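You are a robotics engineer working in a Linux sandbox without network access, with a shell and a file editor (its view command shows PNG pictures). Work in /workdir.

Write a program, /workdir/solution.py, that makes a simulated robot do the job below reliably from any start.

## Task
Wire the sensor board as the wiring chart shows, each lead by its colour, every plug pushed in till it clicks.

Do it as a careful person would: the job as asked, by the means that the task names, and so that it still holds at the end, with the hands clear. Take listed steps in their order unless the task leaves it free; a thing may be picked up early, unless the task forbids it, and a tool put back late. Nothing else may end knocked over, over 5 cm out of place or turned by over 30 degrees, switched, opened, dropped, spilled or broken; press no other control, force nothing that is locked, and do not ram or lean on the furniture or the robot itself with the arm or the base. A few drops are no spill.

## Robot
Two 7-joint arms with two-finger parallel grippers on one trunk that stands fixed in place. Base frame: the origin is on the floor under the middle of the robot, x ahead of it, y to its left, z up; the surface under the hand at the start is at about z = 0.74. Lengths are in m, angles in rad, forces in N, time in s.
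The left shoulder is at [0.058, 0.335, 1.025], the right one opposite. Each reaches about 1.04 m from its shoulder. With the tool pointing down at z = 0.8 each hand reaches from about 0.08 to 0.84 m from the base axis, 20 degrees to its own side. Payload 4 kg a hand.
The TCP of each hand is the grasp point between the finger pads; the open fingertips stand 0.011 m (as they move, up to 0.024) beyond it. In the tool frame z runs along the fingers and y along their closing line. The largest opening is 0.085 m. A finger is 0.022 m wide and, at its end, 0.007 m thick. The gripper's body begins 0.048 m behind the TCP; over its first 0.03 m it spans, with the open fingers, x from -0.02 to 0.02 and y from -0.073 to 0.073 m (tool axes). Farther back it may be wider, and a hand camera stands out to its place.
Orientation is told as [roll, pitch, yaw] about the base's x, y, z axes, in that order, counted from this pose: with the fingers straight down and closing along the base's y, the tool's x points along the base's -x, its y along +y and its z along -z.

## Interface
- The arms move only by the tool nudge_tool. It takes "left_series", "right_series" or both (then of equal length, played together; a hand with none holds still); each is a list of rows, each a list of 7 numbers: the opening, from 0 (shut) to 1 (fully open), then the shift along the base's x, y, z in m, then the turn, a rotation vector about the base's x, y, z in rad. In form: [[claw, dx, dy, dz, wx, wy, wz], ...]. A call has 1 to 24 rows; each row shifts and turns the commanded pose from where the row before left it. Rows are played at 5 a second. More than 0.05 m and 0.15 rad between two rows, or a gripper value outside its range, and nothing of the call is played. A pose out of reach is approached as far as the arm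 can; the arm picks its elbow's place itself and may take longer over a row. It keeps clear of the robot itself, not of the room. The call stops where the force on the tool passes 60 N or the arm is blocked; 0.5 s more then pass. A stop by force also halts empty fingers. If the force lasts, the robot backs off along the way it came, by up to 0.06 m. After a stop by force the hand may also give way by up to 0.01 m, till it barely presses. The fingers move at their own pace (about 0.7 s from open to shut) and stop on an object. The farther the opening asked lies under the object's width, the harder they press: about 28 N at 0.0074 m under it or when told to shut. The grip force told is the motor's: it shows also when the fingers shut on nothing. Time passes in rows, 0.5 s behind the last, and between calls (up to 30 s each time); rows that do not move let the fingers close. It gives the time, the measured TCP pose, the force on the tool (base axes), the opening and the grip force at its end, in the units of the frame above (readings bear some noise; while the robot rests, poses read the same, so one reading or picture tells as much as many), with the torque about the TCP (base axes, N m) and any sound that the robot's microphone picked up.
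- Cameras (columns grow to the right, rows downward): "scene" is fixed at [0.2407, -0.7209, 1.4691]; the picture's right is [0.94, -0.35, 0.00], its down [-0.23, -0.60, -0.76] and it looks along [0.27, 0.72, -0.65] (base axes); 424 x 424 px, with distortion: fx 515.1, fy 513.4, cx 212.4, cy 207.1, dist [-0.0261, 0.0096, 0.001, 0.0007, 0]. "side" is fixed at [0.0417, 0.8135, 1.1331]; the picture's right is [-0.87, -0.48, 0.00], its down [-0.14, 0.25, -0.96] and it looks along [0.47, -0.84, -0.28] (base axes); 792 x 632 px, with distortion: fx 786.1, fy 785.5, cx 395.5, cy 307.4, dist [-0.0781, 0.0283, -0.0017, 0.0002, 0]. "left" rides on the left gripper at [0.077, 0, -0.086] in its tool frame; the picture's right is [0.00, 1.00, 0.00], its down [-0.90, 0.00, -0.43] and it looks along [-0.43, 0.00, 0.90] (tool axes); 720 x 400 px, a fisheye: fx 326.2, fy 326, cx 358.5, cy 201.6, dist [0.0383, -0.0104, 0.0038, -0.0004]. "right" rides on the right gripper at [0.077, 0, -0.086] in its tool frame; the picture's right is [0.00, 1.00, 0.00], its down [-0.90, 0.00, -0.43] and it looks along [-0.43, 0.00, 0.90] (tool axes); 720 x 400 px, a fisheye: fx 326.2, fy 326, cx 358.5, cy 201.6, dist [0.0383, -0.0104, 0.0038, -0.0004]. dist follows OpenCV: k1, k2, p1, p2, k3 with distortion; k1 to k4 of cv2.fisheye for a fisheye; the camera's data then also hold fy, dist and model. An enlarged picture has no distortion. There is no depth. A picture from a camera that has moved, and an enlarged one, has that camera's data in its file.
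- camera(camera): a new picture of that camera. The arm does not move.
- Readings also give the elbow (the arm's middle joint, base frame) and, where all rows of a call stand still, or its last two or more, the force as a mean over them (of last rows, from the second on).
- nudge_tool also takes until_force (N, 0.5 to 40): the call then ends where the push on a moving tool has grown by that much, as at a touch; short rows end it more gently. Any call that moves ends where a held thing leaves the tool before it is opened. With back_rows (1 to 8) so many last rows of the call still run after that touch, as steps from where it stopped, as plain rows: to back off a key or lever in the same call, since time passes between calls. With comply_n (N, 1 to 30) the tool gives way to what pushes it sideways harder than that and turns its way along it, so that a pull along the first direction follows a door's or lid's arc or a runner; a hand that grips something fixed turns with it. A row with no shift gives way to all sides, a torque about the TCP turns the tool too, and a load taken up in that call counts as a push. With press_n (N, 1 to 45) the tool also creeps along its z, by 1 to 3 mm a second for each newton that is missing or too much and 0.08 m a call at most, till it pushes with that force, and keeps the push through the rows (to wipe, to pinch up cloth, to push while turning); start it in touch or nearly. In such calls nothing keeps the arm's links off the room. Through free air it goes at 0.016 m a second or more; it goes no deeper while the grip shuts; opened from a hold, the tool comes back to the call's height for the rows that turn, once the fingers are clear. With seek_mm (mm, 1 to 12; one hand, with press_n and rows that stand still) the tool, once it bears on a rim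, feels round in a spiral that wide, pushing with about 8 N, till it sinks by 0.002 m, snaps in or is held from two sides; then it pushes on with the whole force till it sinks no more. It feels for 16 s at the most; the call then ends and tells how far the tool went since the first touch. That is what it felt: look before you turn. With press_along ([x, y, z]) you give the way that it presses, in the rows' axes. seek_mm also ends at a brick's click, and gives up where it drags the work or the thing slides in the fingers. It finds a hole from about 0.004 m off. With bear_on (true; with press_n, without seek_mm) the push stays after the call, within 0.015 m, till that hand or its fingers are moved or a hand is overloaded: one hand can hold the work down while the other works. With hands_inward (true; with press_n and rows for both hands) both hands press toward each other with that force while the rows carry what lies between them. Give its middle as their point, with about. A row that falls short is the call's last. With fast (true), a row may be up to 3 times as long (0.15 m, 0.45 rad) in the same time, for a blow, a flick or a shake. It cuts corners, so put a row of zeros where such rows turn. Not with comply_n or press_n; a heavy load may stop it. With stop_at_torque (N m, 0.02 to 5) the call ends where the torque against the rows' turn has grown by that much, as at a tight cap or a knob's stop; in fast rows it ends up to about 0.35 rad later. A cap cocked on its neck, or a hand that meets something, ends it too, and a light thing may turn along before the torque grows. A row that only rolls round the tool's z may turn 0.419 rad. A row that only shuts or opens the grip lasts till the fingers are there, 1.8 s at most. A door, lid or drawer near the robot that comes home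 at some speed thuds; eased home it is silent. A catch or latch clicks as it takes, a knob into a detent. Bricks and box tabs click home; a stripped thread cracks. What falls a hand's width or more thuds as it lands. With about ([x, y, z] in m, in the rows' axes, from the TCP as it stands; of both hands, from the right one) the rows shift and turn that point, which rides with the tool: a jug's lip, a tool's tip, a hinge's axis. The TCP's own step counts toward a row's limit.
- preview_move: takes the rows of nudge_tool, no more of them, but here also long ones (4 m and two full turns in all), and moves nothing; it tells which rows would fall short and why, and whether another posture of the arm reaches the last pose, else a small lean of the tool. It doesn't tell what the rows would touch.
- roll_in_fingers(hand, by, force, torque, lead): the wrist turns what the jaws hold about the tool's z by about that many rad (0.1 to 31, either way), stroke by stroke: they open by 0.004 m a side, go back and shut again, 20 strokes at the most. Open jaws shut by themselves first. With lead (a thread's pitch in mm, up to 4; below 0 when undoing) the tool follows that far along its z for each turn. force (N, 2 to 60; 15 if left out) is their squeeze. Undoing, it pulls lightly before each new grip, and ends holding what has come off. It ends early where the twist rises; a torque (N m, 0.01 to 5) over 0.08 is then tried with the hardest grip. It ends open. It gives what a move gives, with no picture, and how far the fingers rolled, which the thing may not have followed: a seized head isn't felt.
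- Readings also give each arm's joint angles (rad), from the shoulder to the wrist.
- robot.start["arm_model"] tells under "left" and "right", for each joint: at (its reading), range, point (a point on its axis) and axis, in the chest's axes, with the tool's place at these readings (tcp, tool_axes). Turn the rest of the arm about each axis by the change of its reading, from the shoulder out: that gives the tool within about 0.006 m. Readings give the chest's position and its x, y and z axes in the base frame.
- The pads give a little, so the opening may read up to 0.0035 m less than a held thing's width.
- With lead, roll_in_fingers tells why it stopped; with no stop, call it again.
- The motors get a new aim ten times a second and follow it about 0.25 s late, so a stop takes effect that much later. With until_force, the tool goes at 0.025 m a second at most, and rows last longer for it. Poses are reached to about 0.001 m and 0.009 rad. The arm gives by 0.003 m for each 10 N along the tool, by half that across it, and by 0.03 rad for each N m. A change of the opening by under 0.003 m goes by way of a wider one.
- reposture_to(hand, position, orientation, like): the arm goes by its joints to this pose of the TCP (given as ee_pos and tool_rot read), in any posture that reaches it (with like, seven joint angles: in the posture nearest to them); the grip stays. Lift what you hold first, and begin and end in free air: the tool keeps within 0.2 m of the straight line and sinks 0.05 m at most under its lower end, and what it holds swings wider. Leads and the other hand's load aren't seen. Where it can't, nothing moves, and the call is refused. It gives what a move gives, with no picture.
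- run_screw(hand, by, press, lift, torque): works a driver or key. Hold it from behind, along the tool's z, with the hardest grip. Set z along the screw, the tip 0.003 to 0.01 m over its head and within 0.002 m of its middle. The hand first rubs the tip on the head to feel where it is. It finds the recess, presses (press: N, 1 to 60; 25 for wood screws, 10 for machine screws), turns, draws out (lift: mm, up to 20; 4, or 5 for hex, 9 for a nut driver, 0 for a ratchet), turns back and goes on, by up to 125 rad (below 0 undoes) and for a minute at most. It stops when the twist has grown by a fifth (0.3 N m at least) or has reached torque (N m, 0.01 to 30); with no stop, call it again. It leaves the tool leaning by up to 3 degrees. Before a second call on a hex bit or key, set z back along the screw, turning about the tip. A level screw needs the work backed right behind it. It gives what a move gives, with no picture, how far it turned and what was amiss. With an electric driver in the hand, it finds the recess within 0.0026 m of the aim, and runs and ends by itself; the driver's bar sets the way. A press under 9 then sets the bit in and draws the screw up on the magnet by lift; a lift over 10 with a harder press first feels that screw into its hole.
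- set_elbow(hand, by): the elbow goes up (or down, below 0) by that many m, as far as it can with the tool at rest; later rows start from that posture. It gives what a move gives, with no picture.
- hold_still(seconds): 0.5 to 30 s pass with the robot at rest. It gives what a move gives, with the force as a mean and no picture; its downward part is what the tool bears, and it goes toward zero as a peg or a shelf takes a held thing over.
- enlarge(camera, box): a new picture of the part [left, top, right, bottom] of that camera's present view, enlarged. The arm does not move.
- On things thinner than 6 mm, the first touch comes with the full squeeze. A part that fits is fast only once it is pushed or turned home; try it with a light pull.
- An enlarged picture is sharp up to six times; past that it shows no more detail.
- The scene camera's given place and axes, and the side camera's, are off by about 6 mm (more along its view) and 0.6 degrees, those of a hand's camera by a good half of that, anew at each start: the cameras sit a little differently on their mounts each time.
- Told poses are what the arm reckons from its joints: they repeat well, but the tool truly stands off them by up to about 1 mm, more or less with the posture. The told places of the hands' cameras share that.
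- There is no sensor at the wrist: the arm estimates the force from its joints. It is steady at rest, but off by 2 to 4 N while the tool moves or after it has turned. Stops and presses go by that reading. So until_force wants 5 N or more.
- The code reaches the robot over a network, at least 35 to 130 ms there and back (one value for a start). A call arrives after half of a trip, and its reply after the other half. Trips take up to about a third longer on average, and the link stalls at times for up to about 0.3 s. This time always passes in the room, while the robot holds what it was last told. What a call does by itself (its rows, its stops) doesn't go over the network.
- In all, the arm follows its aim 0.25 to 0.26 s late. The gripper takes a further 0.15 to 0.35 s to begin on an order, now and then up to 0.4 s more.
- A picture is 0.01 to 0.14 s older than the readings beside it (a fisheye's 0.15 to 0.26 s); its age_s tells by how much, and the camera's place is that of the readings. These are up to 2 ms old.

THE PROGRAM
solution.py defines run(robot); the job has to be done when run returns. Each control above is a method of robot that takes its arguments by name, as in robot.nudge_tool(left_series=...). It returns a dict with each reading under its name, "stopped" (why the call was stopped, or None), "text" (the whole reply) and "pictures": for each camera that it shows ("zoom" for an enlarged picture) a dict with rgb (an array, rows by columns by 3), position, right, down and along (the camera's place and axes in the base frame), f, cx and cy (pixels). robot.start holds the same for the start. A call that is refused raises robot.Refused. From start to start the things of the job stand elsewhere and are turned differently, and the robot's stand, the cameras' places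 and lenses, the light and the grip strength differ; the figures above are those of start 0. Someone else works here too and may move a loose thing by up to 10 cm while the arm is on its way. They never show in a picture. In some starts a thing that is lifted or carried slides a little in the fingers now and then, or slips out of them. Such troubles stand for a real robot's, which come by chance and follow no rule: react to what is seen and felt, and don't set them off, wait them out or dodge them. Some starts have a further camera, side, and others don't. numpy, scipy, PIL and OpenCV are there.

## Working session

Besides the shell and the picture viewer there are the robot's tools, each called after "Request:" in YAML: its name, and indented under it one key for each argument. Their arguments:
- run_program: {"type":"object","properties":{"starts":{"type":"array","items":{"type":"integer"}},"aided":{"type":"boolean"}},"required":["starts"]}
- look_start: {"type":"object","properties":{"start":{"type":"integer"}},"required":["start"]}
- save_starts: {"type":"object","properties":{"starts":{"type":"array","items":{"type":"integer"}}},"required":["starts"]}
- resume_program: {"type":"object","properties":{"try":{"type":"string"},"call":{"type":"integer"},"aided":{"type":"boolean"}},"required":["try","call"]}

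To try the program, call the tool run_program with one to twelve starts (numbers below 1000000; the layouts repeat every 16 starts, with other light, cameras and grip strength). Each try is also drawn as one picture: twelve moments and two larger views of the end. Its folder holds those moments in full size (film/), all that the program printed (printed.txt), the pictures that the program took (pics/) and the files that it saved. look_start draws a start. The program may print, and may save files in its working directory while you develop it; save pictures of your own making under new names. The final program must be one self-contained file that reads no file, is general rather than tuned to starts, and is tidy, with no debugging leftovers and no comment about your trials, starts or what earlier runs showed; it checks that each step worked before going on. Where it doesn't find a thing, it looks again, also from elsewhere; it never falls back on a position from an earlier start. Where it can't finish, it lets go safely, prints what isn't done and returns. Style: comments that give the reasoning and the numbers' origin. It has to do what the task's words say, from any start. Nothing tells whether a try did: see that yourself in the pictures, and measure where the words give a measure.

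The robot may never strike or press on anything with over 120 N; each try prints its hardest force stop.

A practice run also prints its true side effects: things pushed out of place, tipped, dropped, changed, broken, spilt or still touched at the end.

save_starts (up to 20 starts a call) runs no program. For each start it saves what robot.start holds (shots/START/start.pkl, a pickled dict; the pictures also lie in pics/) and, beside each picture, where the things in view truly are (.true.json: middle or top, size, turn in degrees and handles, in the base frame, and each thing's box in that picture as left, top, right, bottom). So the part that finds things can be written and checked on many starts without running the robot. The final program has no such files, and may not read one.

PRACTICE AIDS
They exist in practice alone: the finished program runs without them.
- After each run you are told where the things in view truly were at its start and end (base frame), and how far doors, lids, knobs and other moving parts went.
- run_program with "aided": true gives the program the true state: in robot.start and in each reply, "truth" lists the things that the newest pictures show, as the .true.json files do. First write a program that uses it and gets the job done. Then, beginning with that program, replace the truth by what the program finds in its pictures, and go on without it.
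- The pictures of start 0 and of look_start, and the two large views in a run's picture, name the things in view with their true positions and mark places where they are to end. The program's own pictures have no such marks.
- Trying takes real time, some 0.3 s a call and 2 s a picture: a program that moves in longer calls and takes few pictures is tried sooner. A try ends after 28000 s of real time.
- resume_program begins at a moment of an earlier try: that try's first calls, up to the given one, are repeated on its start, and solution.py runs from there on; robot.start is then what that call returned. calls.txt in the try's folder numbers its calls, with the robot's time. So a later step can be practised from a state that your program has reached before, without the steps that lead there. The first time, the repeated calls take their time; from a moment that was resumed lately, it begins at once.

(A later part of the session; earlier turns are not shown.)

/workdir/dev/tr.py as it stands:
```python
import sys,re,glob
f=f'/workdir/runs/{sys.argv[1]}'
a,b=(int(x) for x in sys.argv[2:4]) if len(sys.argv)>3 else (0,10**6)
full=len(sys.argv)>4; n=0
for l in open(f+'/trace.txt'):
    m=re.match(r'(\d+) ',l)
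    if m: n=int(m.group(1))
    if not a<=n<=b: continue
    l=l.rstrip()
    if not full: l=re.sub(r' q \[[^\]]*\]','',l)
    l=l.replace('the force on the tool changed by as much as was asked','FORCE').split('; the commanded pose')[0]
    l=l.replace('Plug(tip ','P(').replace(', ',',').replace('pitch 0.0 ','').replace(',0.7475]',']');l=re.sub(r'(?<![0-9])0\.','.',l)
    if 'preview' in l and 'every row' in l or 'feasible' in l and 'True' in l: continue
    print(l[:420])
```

```bash
cd /workdir && sed -n 1,280p src/i_job.py
```

```text
# ---------------------------------------------------------------- the job

# Ten plugs need ten steps; the rest is for clearing the way and for setbacks.
MOST_STEPS = 80
# If this many of the best poses are out of reach, the others will be too.
MOST_PREVIEWS = 12
# A plugged cable lies in a loop that reaches this far from the board.
LOOP_DEPTH = 0.27
# A latch takes at about 13 N, and the force reading may be off by 8 N. The arm
# gives under that push, so it aims this far beyond the plug's seat.
PUSH, OVERTRAVEL = 22.0, 0.017
# A latch lets go at 12 N; a loose lead that is dragged needs far less than this.
TUG = 8.0
# Held this high by one plug, a lead hangs clear of the table.
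HOIST = 0.71
# At that height the hand gets this far from its shoulder, seen from above.
HOIST_REACH = 0.68
# Camera places for the overview, as (before the board, to the hand's side). From
# 0.41 m up each shows half the table from its front edge to the rail.
LOOKOUTS = ((0.32, 0.16), (0.28, 0.24), (0.3, 0.15))


def beyond_hoist(hand, points):
    return excess(np.linalg.norm((points - mirrored(SHOULDER, hand))[..., :2], axis=-1) - HOIST_REACH)


class Job:
    """Looks over the table, does the most fitting step, and looks again. A step
    either plugs one plug in or shifts one to where it can be gripped."""

    def __init__(self, arms, survey):
        self.arms, self.board, self.leads, self.sockets = arms, survey.board, survey.leads, survey.sockets
        self.table = None
        # For each socket that holds its plug: the hand and the pose that clicked it home.
        self.plugged = {}
        # Since leads were last moved: 1 for each failed try to push a plug home, 2 for a good one.
        self.pressed = Counter()
        self.holding = {}
        # As (lead, place): where a step was begun in vain, and where no plug was after all.
        self.balked, self.phantoms = [], []
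        # Steps since a lead's last plug went in, and setbacks in a row.
        self.detours = Counter()
        self.setbacks = 0

    def open_sockets(self):
        return [name for name in self.sockets if name not in self.plugged]

    def free_sockets(self, lead):
        return [name for name in lead.sockets if name not in self.plugged]

    def seated(self, lead=None):
        return [self.sockets[name] for name in self.plugged if lead is None or name in lead.sockets]

    def anchor(self, lead):
        """Where the cable leaves the lead's seated plug, if it has one."""
        for socket in self.seated(lead):
            return socket - (PLUG_LENGTH - SEATED_DEPTH) * self.board.inward
        return None

    # ---- looking

    def look_over(self):
        """After a setback the table is seen from elsewhere."""
        arms, board, views = self.arms, self.board, []
        front, aside = LOOKOUTS[self.setbacks % len(LOOKOUTS)]
        for hand in sorted(HANDS, key=lambda h: SIDE[h] * board.leftward(arms.pose(h)[0])):
            arms.flip(hand)
            place = board.point(front, aside * SIDE[hand], TABLE_Z + 0.41)
            arms.move(hand, camera_pose(place, tool_rot(board.yaw)), opening=MAX_OPENING, settle=True)
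            views.append(arms.look(hand))
        self.table = Table(views, board, {lead: self.seated(lead) for lead in self.leads}, self.phantoms)

    def check_seated(self):
        """Look closely at the block and at each side's devices, and forget the plugs that have come out."""
        arms, board = self.arms, self.board
        for left in (DEVICES_AT, 0.0, -DEVICES_AT):
            near = [(lead, name) for lead in self.leads for name in lead.sockets if name in self.plugged
                    and abs(board.leftward(self.sockets[name]) - left) <= DEVICES_AT / 2]
            hand = HANDS[int(board.point(0, left, 0)[1] < 0)]
            if near:
                look_at_face(arms, hand, board, left)
            for lead, name in near:
                if not shows_plugged(arms.zoom(hand, self.sockets[name], 150), board, lead, self.sockets[name]):
                    print(f"{lead.name}: has come out of {name}.")
                    del self.plugged[name]

    # ---- choosing; a cost of 1 is about the bother of one more step

    def lead_cost(self, lead):
        """A begun lead is finished first. Then comes the lead most at risk: near the
        board the seated plugs will bar the way to it, and near the table's edge it
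        may be pushed off. It waits if its loop would lie on other leads' plugs."""
        board, plugs = self.board, self.table.plugs
        if len(self.free_sockets(lead)) == 1:
            return 0.7 * self.detours[lead] - 8
        right, left = sorted(board.leftward(self.sockets[name]) for name in lead.sockets)
        covered = sum(excess(LOOP_DEPTH - board.front(plug.tip)) for each in self.leads if each is not lead
                      for plug in plugs[each] if right - 0.04 < board.leftward(body_of(plug)) < left + 0.04)
        fronts = [board.front(body_of(plug)) for plug in plugs[lead]] or [0.2]
        return self.detours[lead] + 30 * min(max(fronts), 2 * (TABLE_DEPTH + 0.02 - max(fronts))) + 9 * covered

    def doubt(self, lead, point):
        return sum(each is lead and np.linalg.norm(place - point) < 0.02 for each, place in self.balked)

    def choices(self, lead):
        """(cost, step) for all that may be done for this lead. A step returns
        False if it proves out of reach before it begins."""
        free = self.free_sockets(lead)
        loose = self.table.plugs[lead]
        # Shifting grows dearer each time, so that a doubtful grip gets its close look in the end.
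        shift_cost = 3.0 + 0.4 * self.detours[lead]
        if len(loose) < len(free):
            yield shift_cost + 1, partial(self.shift, lead, None)
        landings = {(hand, name): self.landing(hand, lead, name) for hand in HANDS for name in free}
        for plug in loose:
            burden, foot = self.extraction(lead, plug)
            yield burden + shift_cost + 0.5 * self.doubt(lead, body_of(plug)), partial(self.shift, lead, plug)
            way = way_in(self.board, self.seated(), handle_on(plug, GRIPS_AT[0]))
            if way is None:
                continue
            poses, handle = way
            held = into_tool(plug_at(handle), poses[-1])
            crowded = all(self.table.access(lead, handle_on(plug, at)).risk for at in GRIPS_AT)
            cost = burden + 3 * crowded + 4 * self.doubt(lead, body_of(plug)) + 0.7 * (len(poses) > 1)
            for (hand, name), (bother, landing) in landings.items():
                roll = self.roll_for(hand, held, self.sockets[name])
                home = holding_pose(held, self.sockets[name], self.board.yaw, roll)
                effort = max(strain(hand, poses[0]), strain(hand, poses[-1])) + strain(hand, home) + 2 * abs(roll)
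                flight = None
                if foot is not None:
                    short = beyond_hoist(hand, foot)
                    bother += short * (4 + 8 * burden)
                    flight = foot - short * self.board.left * np.sign(foot[1] - SIDE[hand] * SHOULDER[1]), landing
                if effort < 4:
                    nearness = 0.1 * abs(self.sockets[name][1] - SIDE[hand] * SHOULDER[1])
                    yield cost + bother + 0.5 * effort + nearness, partial(self.plug_in, hand, lead, plug, name, flight)

    def extraction(self, lead, plug):
        """The cost of taking a wholly loose lead by this plug, and the place over which
        it is then hoisted; none if it stays low. The cable keeps its fold, which is a
        hook: hoisted from under a loose lead, it may fling that off the table. So the
        plug's strand should lie on top and be peeled back to over the fold; the
        other strand then slides out lengthwise."""
        if len(self.free_sockets(lead)) < 2:
            return 0.0, None
        fold, on_strand, on_rest = self.table.lie(lead, plug)
        unplugged = {each for each in self.leads if not self.seated(each)}
        if on_strand & unplugged or on_strand and on_rest & unplugged:
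            return 8.0, None
        # Peeled back over a plugged lead, the strand would wind round it.
        foot = body_of(plug) if on_strand else fold
        foot = self.board.point(np.clip(self.board.front(foot), 0.13, 0.19), np.clip(self.board.leftward(foot), -0.48, 0.48), TABLE_Z)
        return 0.5 * bool(on_strand) + 2.5 * bool(on_rest & unplugged), foot

    def awkwardness(self, tips, axes, sockets):
        """The cost of plugs lying so, if one of these sockets is to have them. The
        fingers want 30 mm round a plug, and the hand 100 mm to the board."""
        board = self.board
        points = tips - np.array([0.005, BODY_AT, PLUG_LENGTH])[:, None, None] * axes
        cost = 40 * excess(0.03 - self.table.room(points)).sum(0)
        cost += 15 * (excess(0.1 - board.front(points)) + excess(board.front(points) - 0.26)).sum(0)
        able = [hand for hand in HANDS for socket in sockets
                if strain_at(hand, socket + 0.32 * UP - 0.09 * board.inward, board.yaw) < 1] or HANDS
        wrists = points[1] + 0.32 * UP - 0.06 * axes
        return cost + np.min([strain_at(hand, wrists, np.arctan2(axes[:, 1], axes[:, 0])) for hand in able], 0)

    def landing(self, hand, lead, name):
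        """Where the lead's other plug is set down on the way to this socket, and
        what that costs; nowhere if it is seated already."""
        rest = [self.sockets[each] for each in self.free_sockets(lead) if each != name]
        if not rest:
            return 0.0, None
        board, socket = self.board, self.sockets[name]
        spots = np.array([board.point(*place, LYING_Z) for place in grid((0.13, 0.16), np.arange(-0.5, 0.51, 0.02))])
        away = (spots - socket) * [1, 1, 0]
        # From 0.5 m off the cable comes to lie nearly straight; nearer it would coil.
        cost = 7 * np.abs(np.linalg.norm(away, axis=1) - 0.5) + 0.2 * self.awkwardness(spots, unit(away), rest)
        cost += 3 * np.linalg.norm(spots - rest[0], axis=1)
        cost += 15 * beyond_hoist(hand, spots)
        for plug in (plug for each in self.leads if each is not lead for plug in self.table.plugs[each]):
            cost += 8 * excess(0.12 - np.linalg.norm(spots - 0.06 * unit(away) - body_of(plug), axis=1))
        return cost.min() - 0.7, spots[cost.argmin()]

    def roll_for(self, hand, held, socket):
        """The plug is round, so the hand may lean about it toward its own
        shoulder; this brings far sockets within comfortable reach."""
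        for roll in np.arange(0, 0.41, 0.1) * -SIDE[hand]:
            if strain(hand, holding_pose(held, socket, self.board.yaw, roll)) < 0.5:
                break
        return roll

    # ---- taking hold

    def hover(self, hand, lead, pose, handle):
        """From 55 mm over the grip the camera sees where the fingers will land.
        Things may have been moved since the overview, so only this picture is trusted."""
        self.balked.append((lead, handle.point))
        self.arms.move(hand, raised(pose, 0.14), raised(pose, 0.055), opening=HOVER_OPENING, settle=True)
        return self.arms.zoom(hand, handle.point, 220)

    def measure(self, lead, plug, view):
        measured = fit_lying_plug(view, lead.colour, plug)
        if measured is None:
            self.phantoms.append((lead, body_of(plug)))
            raise Setback(f"no plug of {lead.name} is plainly there")
        return measured

    def clearest(self, lead, handles, view, patience):
        """The first of the handles that the fingers can take most freely. Once
        that many steps (patience) have not helped, more is risked with each."""
        best = min((self.table.access(lead, each, view) for each in handles), key=lambda h: (h.risk, h.gap), default=None)
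        if best is None or best.risk > 0.7 * excess(self.detours[lead] - patience):
            raise Setback(f"{lead.name} has no room for the fingers there")
        return best

    def descend(self, hand, pose, opening, spare=0.0):
        """Ending 2.5 mm short, or that much (spare) more, does no harm."""
        arms = self.arms
        arms.grip(hand, opening)
        arms.move(hand, raised(pose, 0.022), step=0.015)
        stopped = arms.feel(hand, pose[0] - arms.pose(hand)[0], 12.0, 0.005)
        short = arms.pose(hand)[0][2] - pose[0][2]
        if short > 0.0025 + spare:
            raise Setback("the fingers met something on their way down")
        if stopped and spare:
            arms.move(hand, raised(arms.pose(hand), 0.0006))

    def squeeze(self, hand, lead, handle, spare=0.0):
        """Pads give up to 3.5 mm: a plug reads 14 to 15 mm, a cable 1 to 5."""
        self.arms.grip(hand, 0.0)
        width = self.arms.width(hand)
        if not -0.0035 < width - 2 * handle.radius < 0.0012 + spare:
            raise Setback(f"the fingers shut to {1000 * width:.1f} mm on {lead.name}")
        self.holding[hand] = lead

    def drawn_back(self, pose, axis, *distances):
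        """The first move with a lead in the fingers. Drawn back, a plug slips out from
        under what lies or hangs over it; lifted at once, it would take that along."""
        for back in distances:
            drawn = pose[0] - back * axis + 0.01 * UP, pose[1]
            if self.board.front(drawn[0]) < 0.32 and clearance(self.board, self.seated(), drawn, CAGE) > 0.005:
                return drawn
        return raised(pose, 0.01)

    def let_go(self, hand):
        """Open by 3 mm a side, which keeps off the next port's plug, and draw back. A
        bent cable stays wedged in so narrow a gap, so it gets as much room as a plug."""
        arms = self.arms
        if arms.opening[hand] < NARROW:
            arms.grip(hand, max(arms.width(hand) + 0.0065, NARROW))
        self.holding.pop(hand, None)
        tcp, rot = arms.pose(hand)
        clear = tcp - 0.04 * rot[:, 2]
        arms.move(hand, (clear, rot), step=0.025)
        arms.move(hand, (clear - 0.02 * self.board.inward + 0.09 * UP, rot), opening=HOVER_OPENING, step=0.025)

    # ---- plugging in

    def way_to_socket(self, hand, held, grip, socket, flight):
        """From the grip to 60 mm before the socket and 15 mm over it, where the
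        camera sees the socket beyond the plug's nose."""
        board, roll = self.board, self.roll_for(hand, held, socket)
        over = holding_pose(held, socket - 0.075 * board.inward + 0.045 * UP, board.yaw, roll)
        before = holding_pose(held, socket - 0.06 * board.inward + 0.015 * UP, board.yaw, roll)
        # The nose stands 23 mm beyond the pads.
        drawn = self.drawn_back(grip, out_of_tool(held, grip).axis, 0.025)
        up = raised(drawn, 0.07)
        way = [drawn, up]
        start, end = board.front(up[0]), board.front(over[0])
        if flight is not None:
            # A lead that lies under another would be hooked round it when its plugs are
            # carried back over it. So it is lifted out whole and laid down on top.
            foot, landing = flight
            way += [aloft(hand, up[0] + 0.35 * (foot - up[0]), 0.22), aloft(hand, foot, 0.36), aloft(hand, foot, HOIST),
                    aloft(hand, landing, HOIST), aloft(hand, landing + 0.75 * (over[0] - landing), 0.42)]
        elif start > 0.21:
            # Turning swings the stiff cable out behind, so near the table's edge the turn waits.
            way.append((up[0] + (over[0] - up[0]) * (start - 0.19) / (start - end), up[1]))
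```

```bash
cd /workdir && sed -n 280,545p src/i_job.py
```

```text
            way.append((up[0] + (over[0] - up[0]) * (start - 0.19) / (start - end), up[1]))
        return way + [over, before]

    def plug_in(self, hand, lead, plug, name, flight):
        arms, board, socket = self.arms, self.board, self.sockets[name]
        first = handle_on(plug, GRIPS_AT[0])
        poses, handle = way_in(board, self.seated(), first)
        held = into_tool(plug_at(handle), poses[-1])
        pushed = holding_pose(held, socket + 0.025 * board.inward, board.yaw, self.roll_for(hand, held, socket))
        arms.park(other(hand))
        if not arms.can_reach(hand, raised(poses[0], 0.14), *poses, *self.way_to_socket(hand, held, poses[-1], socket, flight), pushed):
            return False
        view = self.hover(hand, lead, poses[0], first)
        plug = self.measure(lead, plug, view)
        way = way_in(board, self.seated(), self.clearest(lead, [handle_on(plug, at) for at in GRIPS_AT], view, 6))
        if way is None:
            raise Setback(f"a plug of {lead.name} lies too near the board")
        poses, handle = way
        if len(poses) == 1:
            self.descend(hand, poses[0], opening_for(handle), spare_for(handle))
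        else:
            self.descend(hand, poses[0], NARROW)
            arms.grip(hand, CAGE)
            arms.move(hand, *poses[1:], step=0.008, turn=0.08)
        self.squeeze(hand, lead, handle)
        held = into_tool(plug_at(handle), arms.pose(hand))
        arms.move(hand, *self.way_to_socket(hand, held, arms.pose(hand), socket, flight), step=0.028, turn=0.12, settle=True)
        self.insert(hand, lead, name, held)
        self.plugged[name] = hand, arms.pose(hand)
        self.balked, self.phantoms = ([entry for entry in each if entry[0] is not lead] for each in (self.balked, self.phantoms))
        self.detours[lead] = 0
        print(f"{lead.name}: clicked into {name}.")
        self.let_go(hand)
        return True

    def insert(self, hand, lead, name, held):
        arms, board, socket = self.arms, self.board, self.sockets[name]
        aim = socket
        # A socket forgives about 1.7 mm. The nose's height is what one camera tells
        # least well, so after two misses the aim goes higher, then lower.
        for higher in (0.0, 0.0, 0.0014, -0.0014):
            pose = arms.pose(hand)
            guess = out_of_tool(held, pose)
            view = arms.zoom(hand, guess.tip - 0.012 * board.inward, 150)
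            # The plug may have slid or tipped in the fingers, or be gone.
            plug = fit_held_plug(view, lead.colour, guess)
            if arms.width(hand) < 0.011 or plug.score < 0.58 or abs(plug.axis[2]) > 0.3:
                raise Setback(f"the plug of {lead.name} is not squarely in the fingers")
            held = into_tool(plug, pose)
            # Seen in the same picture as the plug, the socket shares the camera's error.
            aim = next((point for point, _ in find_sockets(view, board, socket, 0.005, 0.005)), aim)
            roll = self.roll_for(hand, held, socket)

            def at(front, up=0.0):
                return holding_pose(held, aim - front * board.inward + (higher + up) * UP, board.yaw, roll)

            if clearance(board, [], at(-SEATED_DEPTH), CAGE) < 0.003:
                raise Setback(f"the plug of {lead.name} is held so that the hand would meet the board")
            arms.move(hand, at(0.02, 0.012), at(0.005), step=0.012)
            arms.heard("snap", "click")
            arms.feel(hand, at(-SEATED_DEPTH - OVERTRAVEL)[0] - arms.pose(hand)[0], PUSH)
            if arms.heard("snap", "click"):
                return
            arms.move(hand, at(0.02), at(0.06, 0.015), step=0.012, settle=True)
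        raise Setback(f"the plug of {lead.name} did not click into {name}")

    # ---- shifting a plug that is covered, crowded, out of reach or over the edge

    def shift(self, lead, plug):
        arms, board, table = self.arms, self.board, self.table
        handles, end = table.handles(lead, plug, self.anchor(lead))
        options = []
        for handle in handles:
            cost = 8 * handle.slack + 2 * (self.doubt(lead, handle.point) + handle.risk + table.access(lead, handle).risk)
            for facing in (1, -1):
                pose = pinch(handle, facing)
                if np.isfinite(cost) and clearance(board, self.seated(), pose, opening_for(handle)) > 0.006:
                    options += [(cost + 0.3 * (facing < 0) + strain(hand, pose), handle, facing, hand)
                                for hand in HANDS if strain(hand, pose) < 2]
        for _, handle, facing, hand in sorted(options, key=lambda option: option[0])[:MOST_PREVIEWS]:
            pose = pinch(handle, facing)
            arms.park(other(hand))
            if arms.can_reach(hand, raised(pose, 0.14), pose):
                break
        else:
            return False
        view = self.hover(hand, lead, pose, handle)
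        if handle.slack < PLUG_LENGTH:
            near = [handle_on(self.measure(lead, plug, view), handle.slack)]
        else:
            near = cable_handles_near(view, lead, handle)
        near = [each for each in near if clearance(board, self.seated(), pinch(each, facing), opening_for(each)) > 0.002]
        handle = self.clearest(lead, near, view, 1)
        self.descend(hand, pinch(handle, facing), opening_for(handle), spare_for(handle))
        # Another cable may come along, since the pull on it is watched.
        self.squeeze(hand, lead, handle, 2 * CABLE_RADIUS * bool(handle.risk))
        self.lay_down(hand, lead, handle, end, partial(pinch, facing=facing))
        print(f"{lead.name}: shifted by a hold {1000 * handle.slack:.0f} mm from its tip.")
        return True

    def resting_spots(self, lead, handle, end, lift):
        """Where to lay the handle so that its plug comes to lie in the open, best
        first, each with the highest point of the way there. end is where the plug
        is, or None if the lead has been moved since the overview."""
        board, steps = self.board, np.arange(-0.26, 0.27, 0.02)
        dragged = handle.slack > STIFF_LENGTH
        moves = grid(steps, steps, [0.0] if dragged else np.arange(-1.5, 1.6, 0.3))
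        shifts, yaws = moves * [1, 1, 0], yaw_of(handle.axis) + moves[:, 2]
        spots, facing = handle.point + shifts, np.c_[np.cos(yaws), np.sin(yaws), 0 * yaws]
        cost = 4 * np.linalg.norm(shifts, axis=1) + 0.5 * np.abs(moves[:, 2])
        if dragged:
            # The plug only follows once the cable is taut, straight toward the hand.
            # The last part is laid down on the move, so that it stays straight.
            tails = (end - spots) * [1, 1, 0] + 1e-6
            axes, tops = unit(tails), spots - 0.4 * shifts + lift * UP
            cost += 40 * excess(handle.slack + 0.05 - np.linalg.norm(tails, axis=1))
        else:
            # A cable that is pushed back springs forward again.
            axes, tops = facing, spots + lift * UP
            cost += 3 * excess(-shifts @ handle.axis)
        cost += self.awkwardness(spots + handle.slack * axes, axes, [self.sockets[name] for name in self.free_sockets(lead)])
        cost += 40 * excess(0.03 - self.table.room(spots))
        allowed = (board.front(spots) > 0.07) & (board.front(spots) < 0.29) & (np.abs(board.leftward(spots)) < 0.5)
        anchor = self.anchor(lead)
        if anchor is not None:
            # A seated plug pops out at 12 N, so its cable keeps 50 mm of slack.
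            reach = max(CABLE_LENGTH + PLUG_LENGTH - handle.slack - 0.05, np.linalg.norm(handle.point - anchor))
            allowed &= np.linalg.norm([spots - anchor, tops - anchor], axis=2).max(0) < reach
        else:
            # A wholly loose lead slides along as it lies, and would fall once its fold hangs over the edge.
            margin = 0.0 if end is None else excess(TABLE_DEPTH - 0.03 - self.table.outermost(lead))
            cost += 100 * excess(-shifts @ board.inward - margin)
        return ((handle._replace(point=spots[i], axis=facing[i]), tops[i]) for i in np.argsort(cost) if allowed[i])

    def lay_down(self, hand, lead, handle, end, pose_for):
        """Carry the handle to a good spot, high enough that its plug clears other leads."""
        arms, board = self.arms, self.board
        # Neither end of the cable is lifted by much more than half its length.
        lift = np.clip(0.065 + 0.5 * min(handle.slack - PLUG_LENGTH, CABLE_LENGTH - handle.slack), 0.065, 0.17)
        down = pose_for(handle)
        drawn = self.drawn_back(arms.pose(hand), handle.axis, np.clip(handle.slack - 0.01, 0.0, 0.06), 0.025)
        way = [drawn, raised(drawn, 0.055)]
        poses = ((pose_for(spot), top - spot.point) for spot, top in self.resting_spots(lead, handle, end, lift))
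        fit = ((pose, rise) for pose, rise in poses if strain(hand, pose) < 1.5 and clearance(board, self.seated(), pose, NARROW) > 0.01
               and abs(tool_angles(hand, pose[1])[0] - arms.angles(hand)[0]) < 2)
        for pose, rise in islice(fit, 0, 3 * MOST_PREVIEWS, 3):
            if arms.can_reach(hand, way[-1], (pose[0] + rise, pose[1]), pose):
                way, down = way + [(pose[0] + rise, pose[1])], pose
                break
        # As the arm sets off its force reading jumps, so the first 5 mm are not watched.
        arms.move(hand, (arms.pose(hand)[0] + 0.005 * unit(drawn[0] - arms.pose(hand)[0] + 0.02 * UP), drawn[1]))
        if arms.tow(hand, way + [raised(down, 0.02)], TUG):
            arms.feel(hand, -0.018 * UP, 10.0)
        else:
            # The cable is caught on another lead. Slacken it by 30 mm and lay it down there.
            print(f"{lead.name}: is caught, and is laid down early.")
            tcp, rot = arms.pose(hand)
            back = (pose_for(handle)[0] - tcp) * [1, 1, 0]
            arms.move(hand, (tcp + back * 0.03 / max(np.linalg.norm(back), 0.03), rot), step=0.015)
            arms.feel(hand, (down[0][2] + 0.002 - tcp[2]) * UP, 10.0, 0.01)
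        self.let_go(hand)

    def recover(self):
        """After a setback: lay down what is still held, and lift the hands clear."""
        arms, board = self.arms, self.board
        for hand in HANDS:
            tcp, rot = arms.pose(hand)
            lead = self.holding.pop(hand, None)
            if lead is not None and arms.width(hand) > 0.001 and tcp[2] > TABLE_Z + 0.04:
                tcp = tcp - excess(0.12 - board.front(tcp)) * board.inward
                arms.move(hand, (tcp, rot), step=0.015)
                handle = Handle(np.r_[tcp[:2], LYING_Z], heading(tool_angles(hand, rot)[0]), PLUG_RADIUS, GRIPS_AT[0], LOW_GAP)
                self.lay_down(hand, lead, handle, None, plug_grip)
            elif tcp[2] < TABLE_Z + 0.2:
                self.let_go(hand)

    # ---- the whole

    def advance(self):
        """Look over the table and do the cheapest step that is within reach."""
        self.look_over()
        choices = [(self.lead_cost(lead) + cost, lead, step) for lead in self.leads if self.free_sockets(lead)
                   for cost, step in self.choices(lead)]
        for _, lead, step in sorted(choices, key=lambda choice: choice[0]):
            self.detours[lead] += 1
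            if step():
                return
            self.detours[lead] -= 1
        raise Setback("no loose plug or cable is seen within reach")

    def push_home(self, name):
        """Take a plug in its socket again and push till it stops. The grip is 6 mm
        farther back than before, so that the fingers stay off the board, and
        6 mm deeper, since a plug that stands out sags."""
        arms, board = self.arms, self.board
        hand, (tcp, rot) = self.plugged[name]
        pose = tcp + 0.006 * (rot[:, 2] - board.inward), rot
        self.pressed[name] += 1
        arms.park(other(hand))
        arms.move(hand, raised(pose, 0.14), raised(pose, 0.055), opening=NARROW)
        self.descend(hand, pose, NARROW)
        arms.grip(hand, 0.0)
        if arms.width(hand) < 0.011 or not arms.feel(hand, (0.006 + OVERTRAVEL) * board.inward, PUSH):
            raise Setback(f"the plug in {name} could not be pushed home")
        self.pressed[name] += 1
        self.let_go(hand)

    def finish(self):
        """A tug by a later lead can draw a plug out by a few mm, without a sound and
        too little to be seen for sure. So each is pushed home once more."""
        self.check_seated()
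        if not self.open_sockets():
            for name in sorted(self.plugged, key=lambda name: (self.plugged[name][0], -self.sockets[name][1])):
                if self.pressed[name] < 2:
                    self.push_home(name)
            self.check_seated()
        return not self.open_sockets()

    def wire(self):
        """True once every plug has clicked and is seen in its socket."""
        for _ in range(MOST_STEPS):
            try:
                if self.setbacks:
                    self.recover()
                # A latch that lets go is heard to pop.
                if self.arms.heard("pop"):
                    self.check_seated()
                if self.open_sockets():
                    self.pressed.clear()
                    self.advance()
                elif self.finish():
                    return True
                self.setbacks = 0
            except (*SETBACKS, self.arms.robot.Refused) as setback:
                print(f"Setback: {setback}.")
                self.setbacks += 1
        return False

    def withdraw(self):
        """Leave nothing in the fingers, and both hands well clear of the work."""
        for action in (self.recover, *(partial(self.arms.park, hand) for hand in HANDS)):
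            try:
                action()
            except (*SETBACKS, self.arms.robot.Refused) as trouble:
                print(f"While withdrawing: {trouble}.")


def run(robot):
    arms = Arms(robot)
    survey = Survey(arms)
    try:
        survey.make()
    except (GiveUp, *SETBACKS, robot.Refused) as trouble:
        print(f"Nothing is wired: {trouble}.")
        return
    job = Job(arms, survey)
    done = job.wire()
    job.withdraw()
    if done:
        print("All leads are plugged in.")
    else:
        print("Not done: " + ", ".join(job.open_sockets() or ["the last check of the plugs"]) + ".")
```

```bash
cd /workdir && cat src/e_table.py; cat dev/ed.py dev/build.sh
```

```text
# ---------------------------------------------------------------- the table

# Gaps between fingertips and table: just clear of it, and just clear of a cable on it.
LOW_GAP, HIGH_GAP = 0.0012, 2 * CABLE_RADIUS + 0.0005


def cable_points(view, colour, area):
    """Points some 4 mm apart on the middle line of one lead in the rectified
    area (1 mm a pixel), and the line's direction at each."""
    sigma = 2.5
    mask = view.sample(view.mask(colour), area)
    rr, rc, cc = (sigma ** 2 * ndimage.gaussian_filter(mask, sigma, order=o) for o in ((2, 0), (1, 1), (0, 2)))
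    # The curvature across a well seen cable is 0.48; a quarter of that will do.
    ridge = (np.hypot(2 * rc, cc - rr) - rr - cc) / 2
    angle = np.arctan2(*(cv2.GaussianBlur(part, (0, 0), 3.0) for part in (2 * rc, cc - rr))) / 2
    rows, columns = np.nonzero(ridge > 0.12)
    pixels, angle = np.c_[columns, rows], angle[rows, columns]
    across = np.c_[-np.sin(angle), np.cos(angle)]
    crest = np.flatnonzero(np.all([ridge[rows, columns] >= sample_pixels(ridge, pixels + s * across) for s in (-1, 1)], 0))
    kept = crest[np.unique(pixels[crest] // 4, axis=0, return_index=True)[1]]
    sides = unit([area[0, 1] - area[0, 0], area[1, 0] - area[0, 0]])
    return area[rows[kept], columns[kept]], np.c_[np.cos(angle[kept]), np.sin(angle[kept])] @ sides


def middle_line(points, axes):
    """The cable's middle line with a point to the mm. Where the cable is lost
    from sight, as it is some 8 mm before a lead on top, the line goes on straight."""
    starts, onward = np.vstack([points, points]), np.vstack([axes, -axes])
    lost = np.linalg.norm((starts + 0.007 * onward)[:, None] - points, axis=2).min(1) > 0.005
    return np.vstack([starts[lost | (far < 0.005)] + far * onward[lost | (far < 0.005)] for far in np.arange(0, 0.015, 0.001)])


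def follow(points, axes, start):
    """Along the cable from the point nearest the start: for each point the way
    there, the direction onward, and whether that is sure. A jump that is not in
    line may lead to the strand alongside, so it is made only where nothing else goes on."""
    apart = points[None] - points[:, None]
    length = np.linalg.norm(apart, axis=2)
    in_line = np.abs(np.einsum("ijk,ik->ij", apart, axes)) / np.maximum(length, 1e-9)
    # A straight line bridges a gap, such as that under another lead.
    joined = np.minimum(in_line, in_line.T) > np.interp(length, (0.008, 0.01, 0.04, 0.07), (0.5, 0.9, 0.9, 1.0))
    first = np.linalg.norm(points - start, axis=1).argmin()
    way, before = dijkstra(length * joined, indices=first, return_predecessors=True)
    sure = np.isfinite(way)
    while not np.isfinite(way).all():
        last = np.where(np.isfinite(way), way, -1).argmax()
        landing = np.where(np.isfinite(way), np.inf, length[last]).argmin()
        joined[last, landing] = joined[landing, last] = True
        way, before = dijkstra(length * joined, indices=first, return_predecessors=True)
    behind = np.where(before[:, None] >= 0, points[before * (before >= 0)], start)
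    onward = np.where(np.sum((points - behind) * axes, 1)[:, None] < 0, -axes, axes)
    return way + np.linalg.norm(points[first] - start), onward, sure


def spine(plug):
    return plug.tip - np.arange(0.002, PLUG_LENGTH, 0.004)[:, None] * plug.axis


def boot_end(plug):
    return plug.tip - PLUG_LENGTH * plug.axis


def handle_on(plug, at):
    return Handle(plug.tip - at * plug.axis, plug.axis, PLUG_RADIUS if at > 0 else NOSE_RADIUS, at, LOW_GAP)


def opening_for(handle):
    """3.5 mm a side for a plug or its nose, which are measured to 1 mm; 5 mm for a wavy cable."""
    return 0.022 if handle.radius == PLUG_RADIUS else 0.0145


def spare_for(handle):
    """A plug can still be gripped if a finger comes to stand on a cable beside
    it, and among other cables that is worth a try with any handle."""
    if handle.risk:
        return 0.003
    return excess(HIGH_GAP - handle.gap - 0.0015) if handle.radius == PLUG_RADIUS else 0.0


def cable_handles_near(view, lead, handle):
    """Handles on the cable within 25 mm of this one and much in line with it, the nearest first."""
    near = [handle._replace(point=point, axis=axis * np.sign(axis @ handle.axis), slack=handle.slack - (point - handle.point) @ handle.axis)
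            for point, axis in zip(*cable_points(view, lead.colour, square(handle.point, 0.04)))
            if abs(axis @ handle.axis) > 0.85 and np.linalg.norm(point - handle.point) < 0.025]
    near = [each for each in near if each.slack > PLUG_LENGTH + FINGER_HALF_WIDTH]
    return sorted(near, key=lambda each: np.linalg.norm(each.point - handle.point))


def on_table(view, points):
    """The table reads about 1 and its shadows 0.6; the floor is far darker."""
    return view.sample(view.light, points) > 0.5


def off_sight_line(view, through, point):
    """How far the camera's line of sight through one point passes from another."""
    return np.linalg.norm(np.cross(point - view.origin, unit(through - view.origin)))


class Table:
    """What a picture from over each half of the table shows of the leads. seated
    gives each lead's sockets that hold a plug; phantoms are (lead, place) where a
    close look has found none."""

    def __init__(self, views, board, seated, phantoms):
        self.views, self.board, self.leads, self.cables = views, board, list(seated), {}
        # From the rail's edge to beyond the table's, and 0.2 m past the rail's ends.
        self.area = sheet(board.point(0.42, 0.65, CABLE_Z), -board.left, board.inward, 1.3, 0.405, 0.001)
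        self.plugs = {lead: self._loose_plugs(lead, sockets, [place for each, place in phantoms if each is lead])
                      for lead, sockets in seated.items()}

    def _aside(self, view, points):
        return np.abs(self.board.leftward(points) - self.board.leftward(view.origin))

    def view_of(self, point):
        return min(self.views, key=lambda view: self._aside(view, point))

    def _sightings(self, view, lead, sockets):
        # Beyond 50 degrees to the side a plug is too distorted to tell.
        columns = self._aside(view, self.area[0]) < 1.2 * (view.origin[2] - TABLE_Z)
        for plug in find_plugs(view, lead.colour, self.area[:, columns]):
            seated = any(off_sight_line(view, body_of(plug), socket - 0.025 * self.board.inward) < 0.015 for socket in sockets)
            # One that hangs over the edge has the floor round it.
            if not seated and on_table(view, square(body_of(plug), 0.025)).mean() > 0.4:
                yield plug

    def _loose_plugs(self, lead, sockets, phantoms):
        """Crossings of a cable score up to 0.76, half covered plugs from 0.64; a wrong
        one only costs a close look. What stands in the air shifts between the two
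        views, so agreement counts."""
        missing = len(lead.sockets) - len(sockets)
        sightings = [list(self._sightings(view, lead, sockets)) if missing else [] for view in self.views]
        rated = []
        for view, plugs, others in zip(self.views, sightings, sightings[::-1]):
            for plug in plugs:
                agreed = any(np.linalg.norm(plug.tip - p.tip) < 0.012 and plug.axis @ p.axis > 0.9 for p in others)
                doubted = any(np.linalg.norm(body_of(plug) - place) < 0.015 for place in phantoms)
                score = plug.score + 0.15 * agreed - 0.2 * doubted
                if score > 0.66:
                    rated.append((score - 0.3 * self._aside(view, plug.tip), plug))
        kept = []
        for _, plug in sorted(rated, key=lambda pair: -pair[0]):
            if all(np.linalg.norm(body_of(plug) - body_of(p)) > 0.012 for p in kept):
                kept.append(plug)
        return kept[:missing]

    def _plug_beside(self, handle):
        axes, outer = frame(heading(yaw_of(handle.axis))), opening_for(handle) / 2 + FINGER_THICKNESS
        for plug in (p for plugs in self.plugs.values() for p in plugs):
            if handle.slack < PLUG_LENGTH and np.linalg.norm(spine(plug) - handle.point, axis=1).min() < 0.01:
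                continue
            along, aside, _ = np.abs((spine(plug)[:-3] - handle.point) @ axes.T).T
            if handle.radius == NOSE_RADIUS:
                # A finger fits between two noses, so only collar and body count.
                beside = (along[3:] < FINGER_HALF_WIDTH + 0.002) & (aside[3:] < outer + PLUG_RADIUS)
            else:
                # Up at another plug's height the finger is some 3 mm thicker.
                beside = (along < FINGER_HALF_WIDTH + PLUG_RADIUS) & (aside < outer + 0.003 + PLUG_RADIUS)
            if beside.any():
                return True
        return False

    def access(self, lead, handle, close=None):
        """The handle with its gap and risk, judged by the close view if there is
        one. The fingers may stop over cables that lie beside a plug. But one that
        passes over it may be caught between the pads, and its own plug be pulled out."""
        if self._plug_beside(handle):
            return handle._replace(risk=np.inf)
        views = [close] if close else self.views
        distance = min(np.linalg.norm(handle.point - view.origin) for view in views)
        others = [each for each in self.leads if each is not lead]
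        # Up close a cable shows its full colour, and the block's glow on the table does not.
        least = 0.99 if close else 0.5

        def taken(leads, points):
            """How many more of these points, 1 mm apart, show colour than grain and blur explain."""
            shown = np.zeros(len(points), bool)
            for each in leads:
                shown |= np.all([view.sample(view.mask(each.colour), points, 1.0) > least for view in views], 0)
            return excess(shown.sum() - 40 * distance)

        def patch(along, aside, height):
            local = grid(np.arange(*along, 0.001), np.arange(*aside, 0.001))
            return handle.point + local @ frame(handle.axis)[:2] + height * UP

        def own(along, aside):
            """The lead's own colour counts only where the handle itself cannot be what is seen."""
            points = patch(along, aside, floor)
            beside = [unit(np.cross(points - view.origin, handle.axis)) @ (handle.point - view.origin) for view in views]
            return taken([lead], points[np.abs(beside).min(0) > max(handle.radius, 0.004) + 0.0015 + 0.005 * distance])

        floor, outer = CABLE_Z - handle.point[2], opening_for(handle) / 2 + FINGER_THICKNESS + 0.001
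        pads, across = (-FINGER_HALF_WIDTH - 0.001, FINGER_HALF_WIDTH + 0.001), (-outer, outer)
        if handle.radius < PLUG_RADIUS:
            # Cables hang from the sockets or arch up, and the fingers would press them down.
            clutter = own(pads, across) + max(taken(others, patch(pads, across, up)) for up in np.arange(0, 0.045, 0.008))
        else:
            # A cable on the plug shows on its top and also round it; what the steel
            # collar mirrors does not. Collar and nose are 22 mm long, and have no colour.
            tip, back = handle.slack, pads[0] - 0.004
            halo = np.vstack([patch((back, tip), (0.0105, 0.013), 0.0), patch((back, tip), (-0.0125, -0.01), 0.0),
                              patch((tip + 0.002, tip + 0.006), (-0.011, 0.012), 0.0)])
            clutter = min(own((back - 0.01, tip), (-outer, 0)), own((back - 0.01, tip), (0, outer)))
            for each in self.leads:
                top = patch((tip - 0.017 + 0.01 * distance if each is lead else back, tip - 0.003), (-0.003, 0.004), 0.004)
                clutter += taken([each], top) * (taken([each], halo) > 0)
            if own(pads, across) or taken(others, patch(pads, across, floor)):
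                handle = handle._replace(gap=HIGH_GAP)
        # A cable right across the fingers' place covers about 130 points.
        return handle._replace(risk=(clutter > 0) + clutter / 130)

    @cached_property
    def _room(self):
        area = self.area[::2, ::2]
        free = [on_table(view, area) & (view.sample(view.saturation, area) < 0.25) for view in self.views]
        nearer = self._aside(self.views[0], area) < self._aside(self.views[1], area)
        return 0.002 * ndimage.distance_transform_edt(np.where(nearer, *free))

    def room(self, points):
        """How far these points are from any lead and from the table's edge."""
        return sample_pixels(self._room, (points - self.area[0, 0]) @ np.array([-self.board.left, self.board.inward]).T / 0.002)

    def _cable(self, lead, view):
        """As cable_points, without those on the lead's loose plugs."""
        if (lead, view) not in self.cables:
            points, axes = cable_points(view, lead.colour, self.area)
            for plug in self.plugs[lead]:
                clear = np.linalg.norm(points[:, None] - spine(plug), axis=2).min(1) > 0.012
                points, axes = points[clear], axes[clear]
            self.cables[lead, view] = points, axes
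        return self.cables[lead, view]

    def outermost(self, lead):
        """How far before the board the cable reaches."""
        return self.board.front(self._cable(lead, self.view_of(self._middle(lead)))[0]).max(initial=0.0)

    def _covered(self, view, lead, line, other):
        """Which points of the lead's middle line have the other lead on them. There the
        colour is all the other's; beside it, blur takes it 0.6 of the way at most."""
        ours, theirs = (self._cable(each, view)[0] for each in (lead, other))
        if len(theirs) < 5:
            return np.zeros(len(line), bool)
        own, step = (np.median(view.colours(points), 0) for points in (ours, theirs))
        step -= own
        return ((view.colours(line) - own) @ step > 0.7 * step @ step) & (np.linalg.norm(line[:, None] - theirs, axis=2).min(1) < 0.008)

    def lie(self, lead, plug):
        """Where the cable behind this plug folds back, the leads that lie on it up to
        there, and those that lie on the rest."""
        view = self.view_of(body_of(plug) - 0.1 * plug.axis)
        points, axes = self._cable(lead, view)
        if len(points) < 5:
            return boot_end(plug), set(), set()
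        way = follow(points, axes, boot_end(plug))[0]
        fold = np.where(way < LONGEST_CABLE / 2, np.linalg.norm(points - plug.tip, axis=1), 0).argmax()
        line = middle_line(points, axes)
        along = way[np.linalg.norm(line[:, None] - points, axis=2).argmin(1)]
        covered = {each: self._covered(view, lead, line, each) for each in self.leads if each is not lead}
        parts = along < way[fold], (along >= way[fold]) & (along < LONGEST_CABLE)
        return points[fold], *({each for each in covered if covered[each][part].any()} for part in parts)

    def handles(self, lead, plug, anchor):
        """Where to take hold to move this plug, and where its tip is. A plug that
        is not seen (None) is taken to lie on beyond the cable's far end."""
        middle = body_of(plug) if plug else self._middle(lead)
        view = self.view_of(middle)
        points, axes = self._cable(lead, view)
        handles = [handle_on(plug, at) for at in (0.033, 0.025, 0.017, 0.04)] if plug else []
        if handles and self._plug_beside(handles[0]):
            # The pads take 8 mm of the 11 mm nose.
            handles.append(handle_on(plug, -0.003))
        if len(points) < 5:
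            return handles, middle
        if plug:
            way, onward, followed = follow(points, axes, boot_end(plug))
            slack, toward, end = way + PLUG_LENGTH, -onward, plug.tip
        else:
            known = [boot_end(each) for each in self.plugs[lead]]
            start = anchor if anchor is not None else (known + [points[self.board.front(points).argmin()]])[0]
            way, toward, followed = follow(points, axes, view.on_plane(view.project(start), CABLE_Z * UP, UP))
            slack = max(CABLE_LENGTH, way[followed].max()) - way + PLUG_LENGTH
            last = np.where(slack > 0, way, 0).argmax()
            end = points[last] + slack[last] * toward[last]
            inside = self.board.front(points) < TABLE_DEPTH - 0.005
            if inside.any() and not inside[np.where(followed, way, 0).argmax()]:
                # A tail that hangs over the edge slides back unless all of it is drawn up.
                end = points[np.where(inside & followed, way, 0).argmax()]
                slack = LONGEST_CABLE - way + PLUG_LENGTH
        # The pads stay behind the boot, and on the table.
        good = (slack > PLUG_LENGTH + FINGER_HALF_WIDTH) & (self.board.front(points) > 0.03)
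        good &= np.array([on_table(view, square(point, 0.015)).mean() > 0.7 for point in points], bool)
        # In the fold the fingers would come down on the cable.
        good &= ~np.any((np.linalg.norm(points[:, None] - points, axis=2) < FINGER_HALF_WIDTH) & (np.abs(axes @ axes.T) < 0.85), 1)
        # A stretch that is in the air shows elsewhere in the other view.
        lying = np.all([each.sample(cv2.dilate(each.mask(lead.colour), disc(5)), points, 1.0) > 0.2 for each in self.views], 0)
        risk = 2.0 - followed - lying
        return handles + [Handle(points[i], toward[i], CABLE_RADIUS, slack[i], 0.0, risk[i]) for i in np.flatnonzero(good)], end

    def _middle(self, lead):
        weight = sum(view.sample(view.mask(lead.colour), self.area[::3, ::3]) for view in self.views) + 1e-9
        return np.average(self.area[::3, ::3].reshape(-1, 3), 0, weight.ravel())
def sub(path, old, new, many=False):
    s=open(path).read(); assert s.count(old)>=1, (path, old[:70]); assert many or s.count(old)==1, (path,'many',old[:70])
    open(path,'w').write(s.replace(old,new))
def between(path, a, b, new):
    s=open(path).read(); i=s.index(a); j=s.index(b,i) if b else len(s); open(path,'w').write(s[:i]+new+s[j:])
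A,B,C,D,E,F,G,H,I=('/workdir/src/'+n for n in 'a_head.py b_view.py c_board.py d_plug.py e_table.py f_arms.py g_grip.py h_survey.py i_job.py'.split())
#!/bin/bash
# build.sh [dev]: concatenates src into solution.py; with "dev" appends the trace hook
cd /workdir
cat src/[a-z]_*.py > tmp/sol.py
cp tmp/sol.py solution.py
if [ "$1" = dev ]; then cat dev/hook.py >> solution.py; fi
python3 -m py_compile solution.py
```

```bash
cd /workdir && ls -d runs/* 2>/dev/null | tail -3; ls | head -30; python3 dev/tr.py 022_start112 2>&1 | head -80
```

```text
runs/022_start121
runs/022_start122
runs/022_start123
__pycache__
dev
old
pics
runs
shots
solution.py
src
start0
tmp
   > camera_offset  = [[.0033,-.0017,-.0025],.85]
   > camera_offset  = [[.0003,-.002,.003],.8224]
1 nudge l t3 [.4703,.3299,1.0499] [.0,-.8,-.0] F [-2.8,-2.1,3.5] op .0851
2 repos l t16 [.4705,.3299,1.0495] [-.0,-.8,.0] F [3.8,1.9,2.3] op .0851
3 nudge r t19 [.47,-.3297,1.0492] [-.0,-.8,.0] F [1.9,3.5,1.5] op .0851
4 repos r t31 [.47,-.3293,1.0495] [-.0,-.79,.01] F [1.8,-1.0,-1.0] op .0851
5 nudge r t33 [.3206,-.5608,1.1002] [.0,-.01,.0] F [.8,1.6,-.7] op .0851
6 nudge l t37 [.4787,.0024,.9126] [.0,-.42,.0] F [1.7,2.2,1.7] op .0851
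7 camera l
   > sockets [(14.1,-5.5,.96),(-90.4,-4.5,.96),(48.9,-5.7,.96),(-20.9,-5.1,.96),(83.9,-6.1,.95),(-55.7,-4.9,.95)]
   > pick_ports  = [[.5573,.0839,.79],[.5578,.0503,.79],[.558,.0166,.79],[.5584,-.0173,.79],[.5587,-.0512,.79],[.559,-.0851,.79]]
   > sockets [(17.1,-.0,.96),(-84.6,-.0,.96),(84.5,-.0,.96),(-50.8,-.0,.95),(-16.8,.1,.95),(50.8,.1,.95)]
   > pick_ports  = [[.5573,.0839,.79],[.5578,.0503,.79],[.558,.0166,.79],[.5584,-.0173,.79],[.5586,-.0512,.79],[.559,-.0851,.79]]
8 nudge l t41 [.3208,.5594,1.101] [-.01,-.0,-.0] F [1.3,-1.4,1.1] op .0851
10 nudge r t44 [.5122,-.0003,1.1857] [-.0,-.72,.0] F [2.1,-1.2,-.7] op .0851
11 enlarge r
12 nudge r t48 [.4671,-.2836,.9201] [-.01,-.43,.02] F [2.5,.7,.4] op .0851 right hand out of reach,approached as far as the arm can: row 9 (row 9: joint 3,5 at its end (1 is at the shoulder); short by .01 m and .017 rad)
13 nudge r t49 [.466,-.2904,.913] [-.02,-.43,.01] F [1.6,.7,-1.0] op .0851
14 enlarge r
   > sockets [(101.0,1.0,.95),(6.2,.2,.94),(-89.1,-.6,.88)]
15 nudge r t50 [.466,-.2904,.9129] [-.02,-.43,.01] F [1.4,.7,-.9] op .0851 right hand out of reach,approached as far as the arm can: row 1 (row 1: joint 3,5 at its end (1 is at the shoulder); short by .046 m and .052 rad)
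16 nudge r t51 [.4608,-.2986,.9197] [-.02,-.41,.01] F [1.5,.7,-.5] op .0851 right hand out of reach,approached as far as the arm can: row 1 (row 1: joint 1,3,5 at its end (1 is at the shoulder); short by .033 m and .035 r
PRINT Setback: the right hand fell short of its goal.
18 nudge r t54 [.4929,-.121,1.2061] [.0,-.72,.0] F [1.9,-1.9,-2.1] op .0851
19 enlarge r
20 nudge r t58 [.4669,-.2899,.9523] [-.02,-.42,.01] F [1.5,1.0,.4] op .0851
21 enlarge r
   > sockets [(6.4,-.1,.95),(101.1,.8,.94),(-89.0,-1.2,.88)]
22 nudge r t59 [.4668,-.2898,.9524] [-.02,-.43,.01] F [1.4,1.2,.4] op .0851 right hand out of reach,approached as far as the arm can: row 1 (row 1: joint 3,5 at its end (1 is at the shoulder); short by .044 m and .052 rad)
23 nudge r t60 [.4572,-.3051,.9614] [-.04,-.4,.01] F [2.4,1.2,.5] op .0851 right hand out of reach,approached as far as the arm can: row 1 (row 1: joint 1,3,5 at its end (1 is at the shoulder); short by .022 m and .035 r
PRINT Setback: the right hand fell short of its goal.
25 nudge r t63 [.4908,.1188,1.2053] [.0,-.72,.01] F [2.0,-.6,-1.4] op .0851
26 enlarge r
27 nudge r t66 [.4969,-.2823,.9287] [-.01,-.43,.01] F [2.8,-1.5,1.1] op .0851 right hand out of reach,approached as far as the arm can: row 12 (row 12: joint 3,5 at its end (1 is at the shoulder); short by .011 m and .017 ra
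28 nudge r t68 [.496,-.2847,.9264] [-.02,-.43,.01] F [2.4,-1.2,.9] op .0851 right hand out of reach,approached as far as the arm can: row 1 (row 1: joint 3,5 at its end (1 is at the shoulder); short by .006 m and .017 rad)
PRINT Setback: the right hand fell short of its goal.
30 nudge r t70 [.4534,-.0017,1.2064] [.0,-.72,.0] F [2.2,.6,-1.2] op .0851
31 enlarge r
32 nudge r t75 [.4353,-.2904,.9329] [-.01,-.43,.01] F [1.9,.9,.6] op .0851
33 enlarge r
   > sockets [(6.4,.8,.95),(101.2,1.6,.95),(-88.9,-.1,.89)]
34 nudge r t76 [.4353,-.2904,.9329] [-.01,-.43,.01] F [1.9,.9,.6] op .0851 right hand out of reach,approached as far as the arm can: row 1 (row 1: joint 3,5 at its end (1 is at the shoulder); short by .043 m and .052 rad)
35 nudge r t77 [.4311,-.2987,.9385] [-.02,-.41,.01] F [2.8,1.4,.1] op .0851 right hand out of reach,approached as far as the arm can: row 1 (row 1: joint 3,5 at its end (1 is at the shoulder); short by .031 m and .035 rad)
PRINT Setback: the right hand fell short of its goal.
PRINT Nothing is wired: the board could not be surveyed.
```

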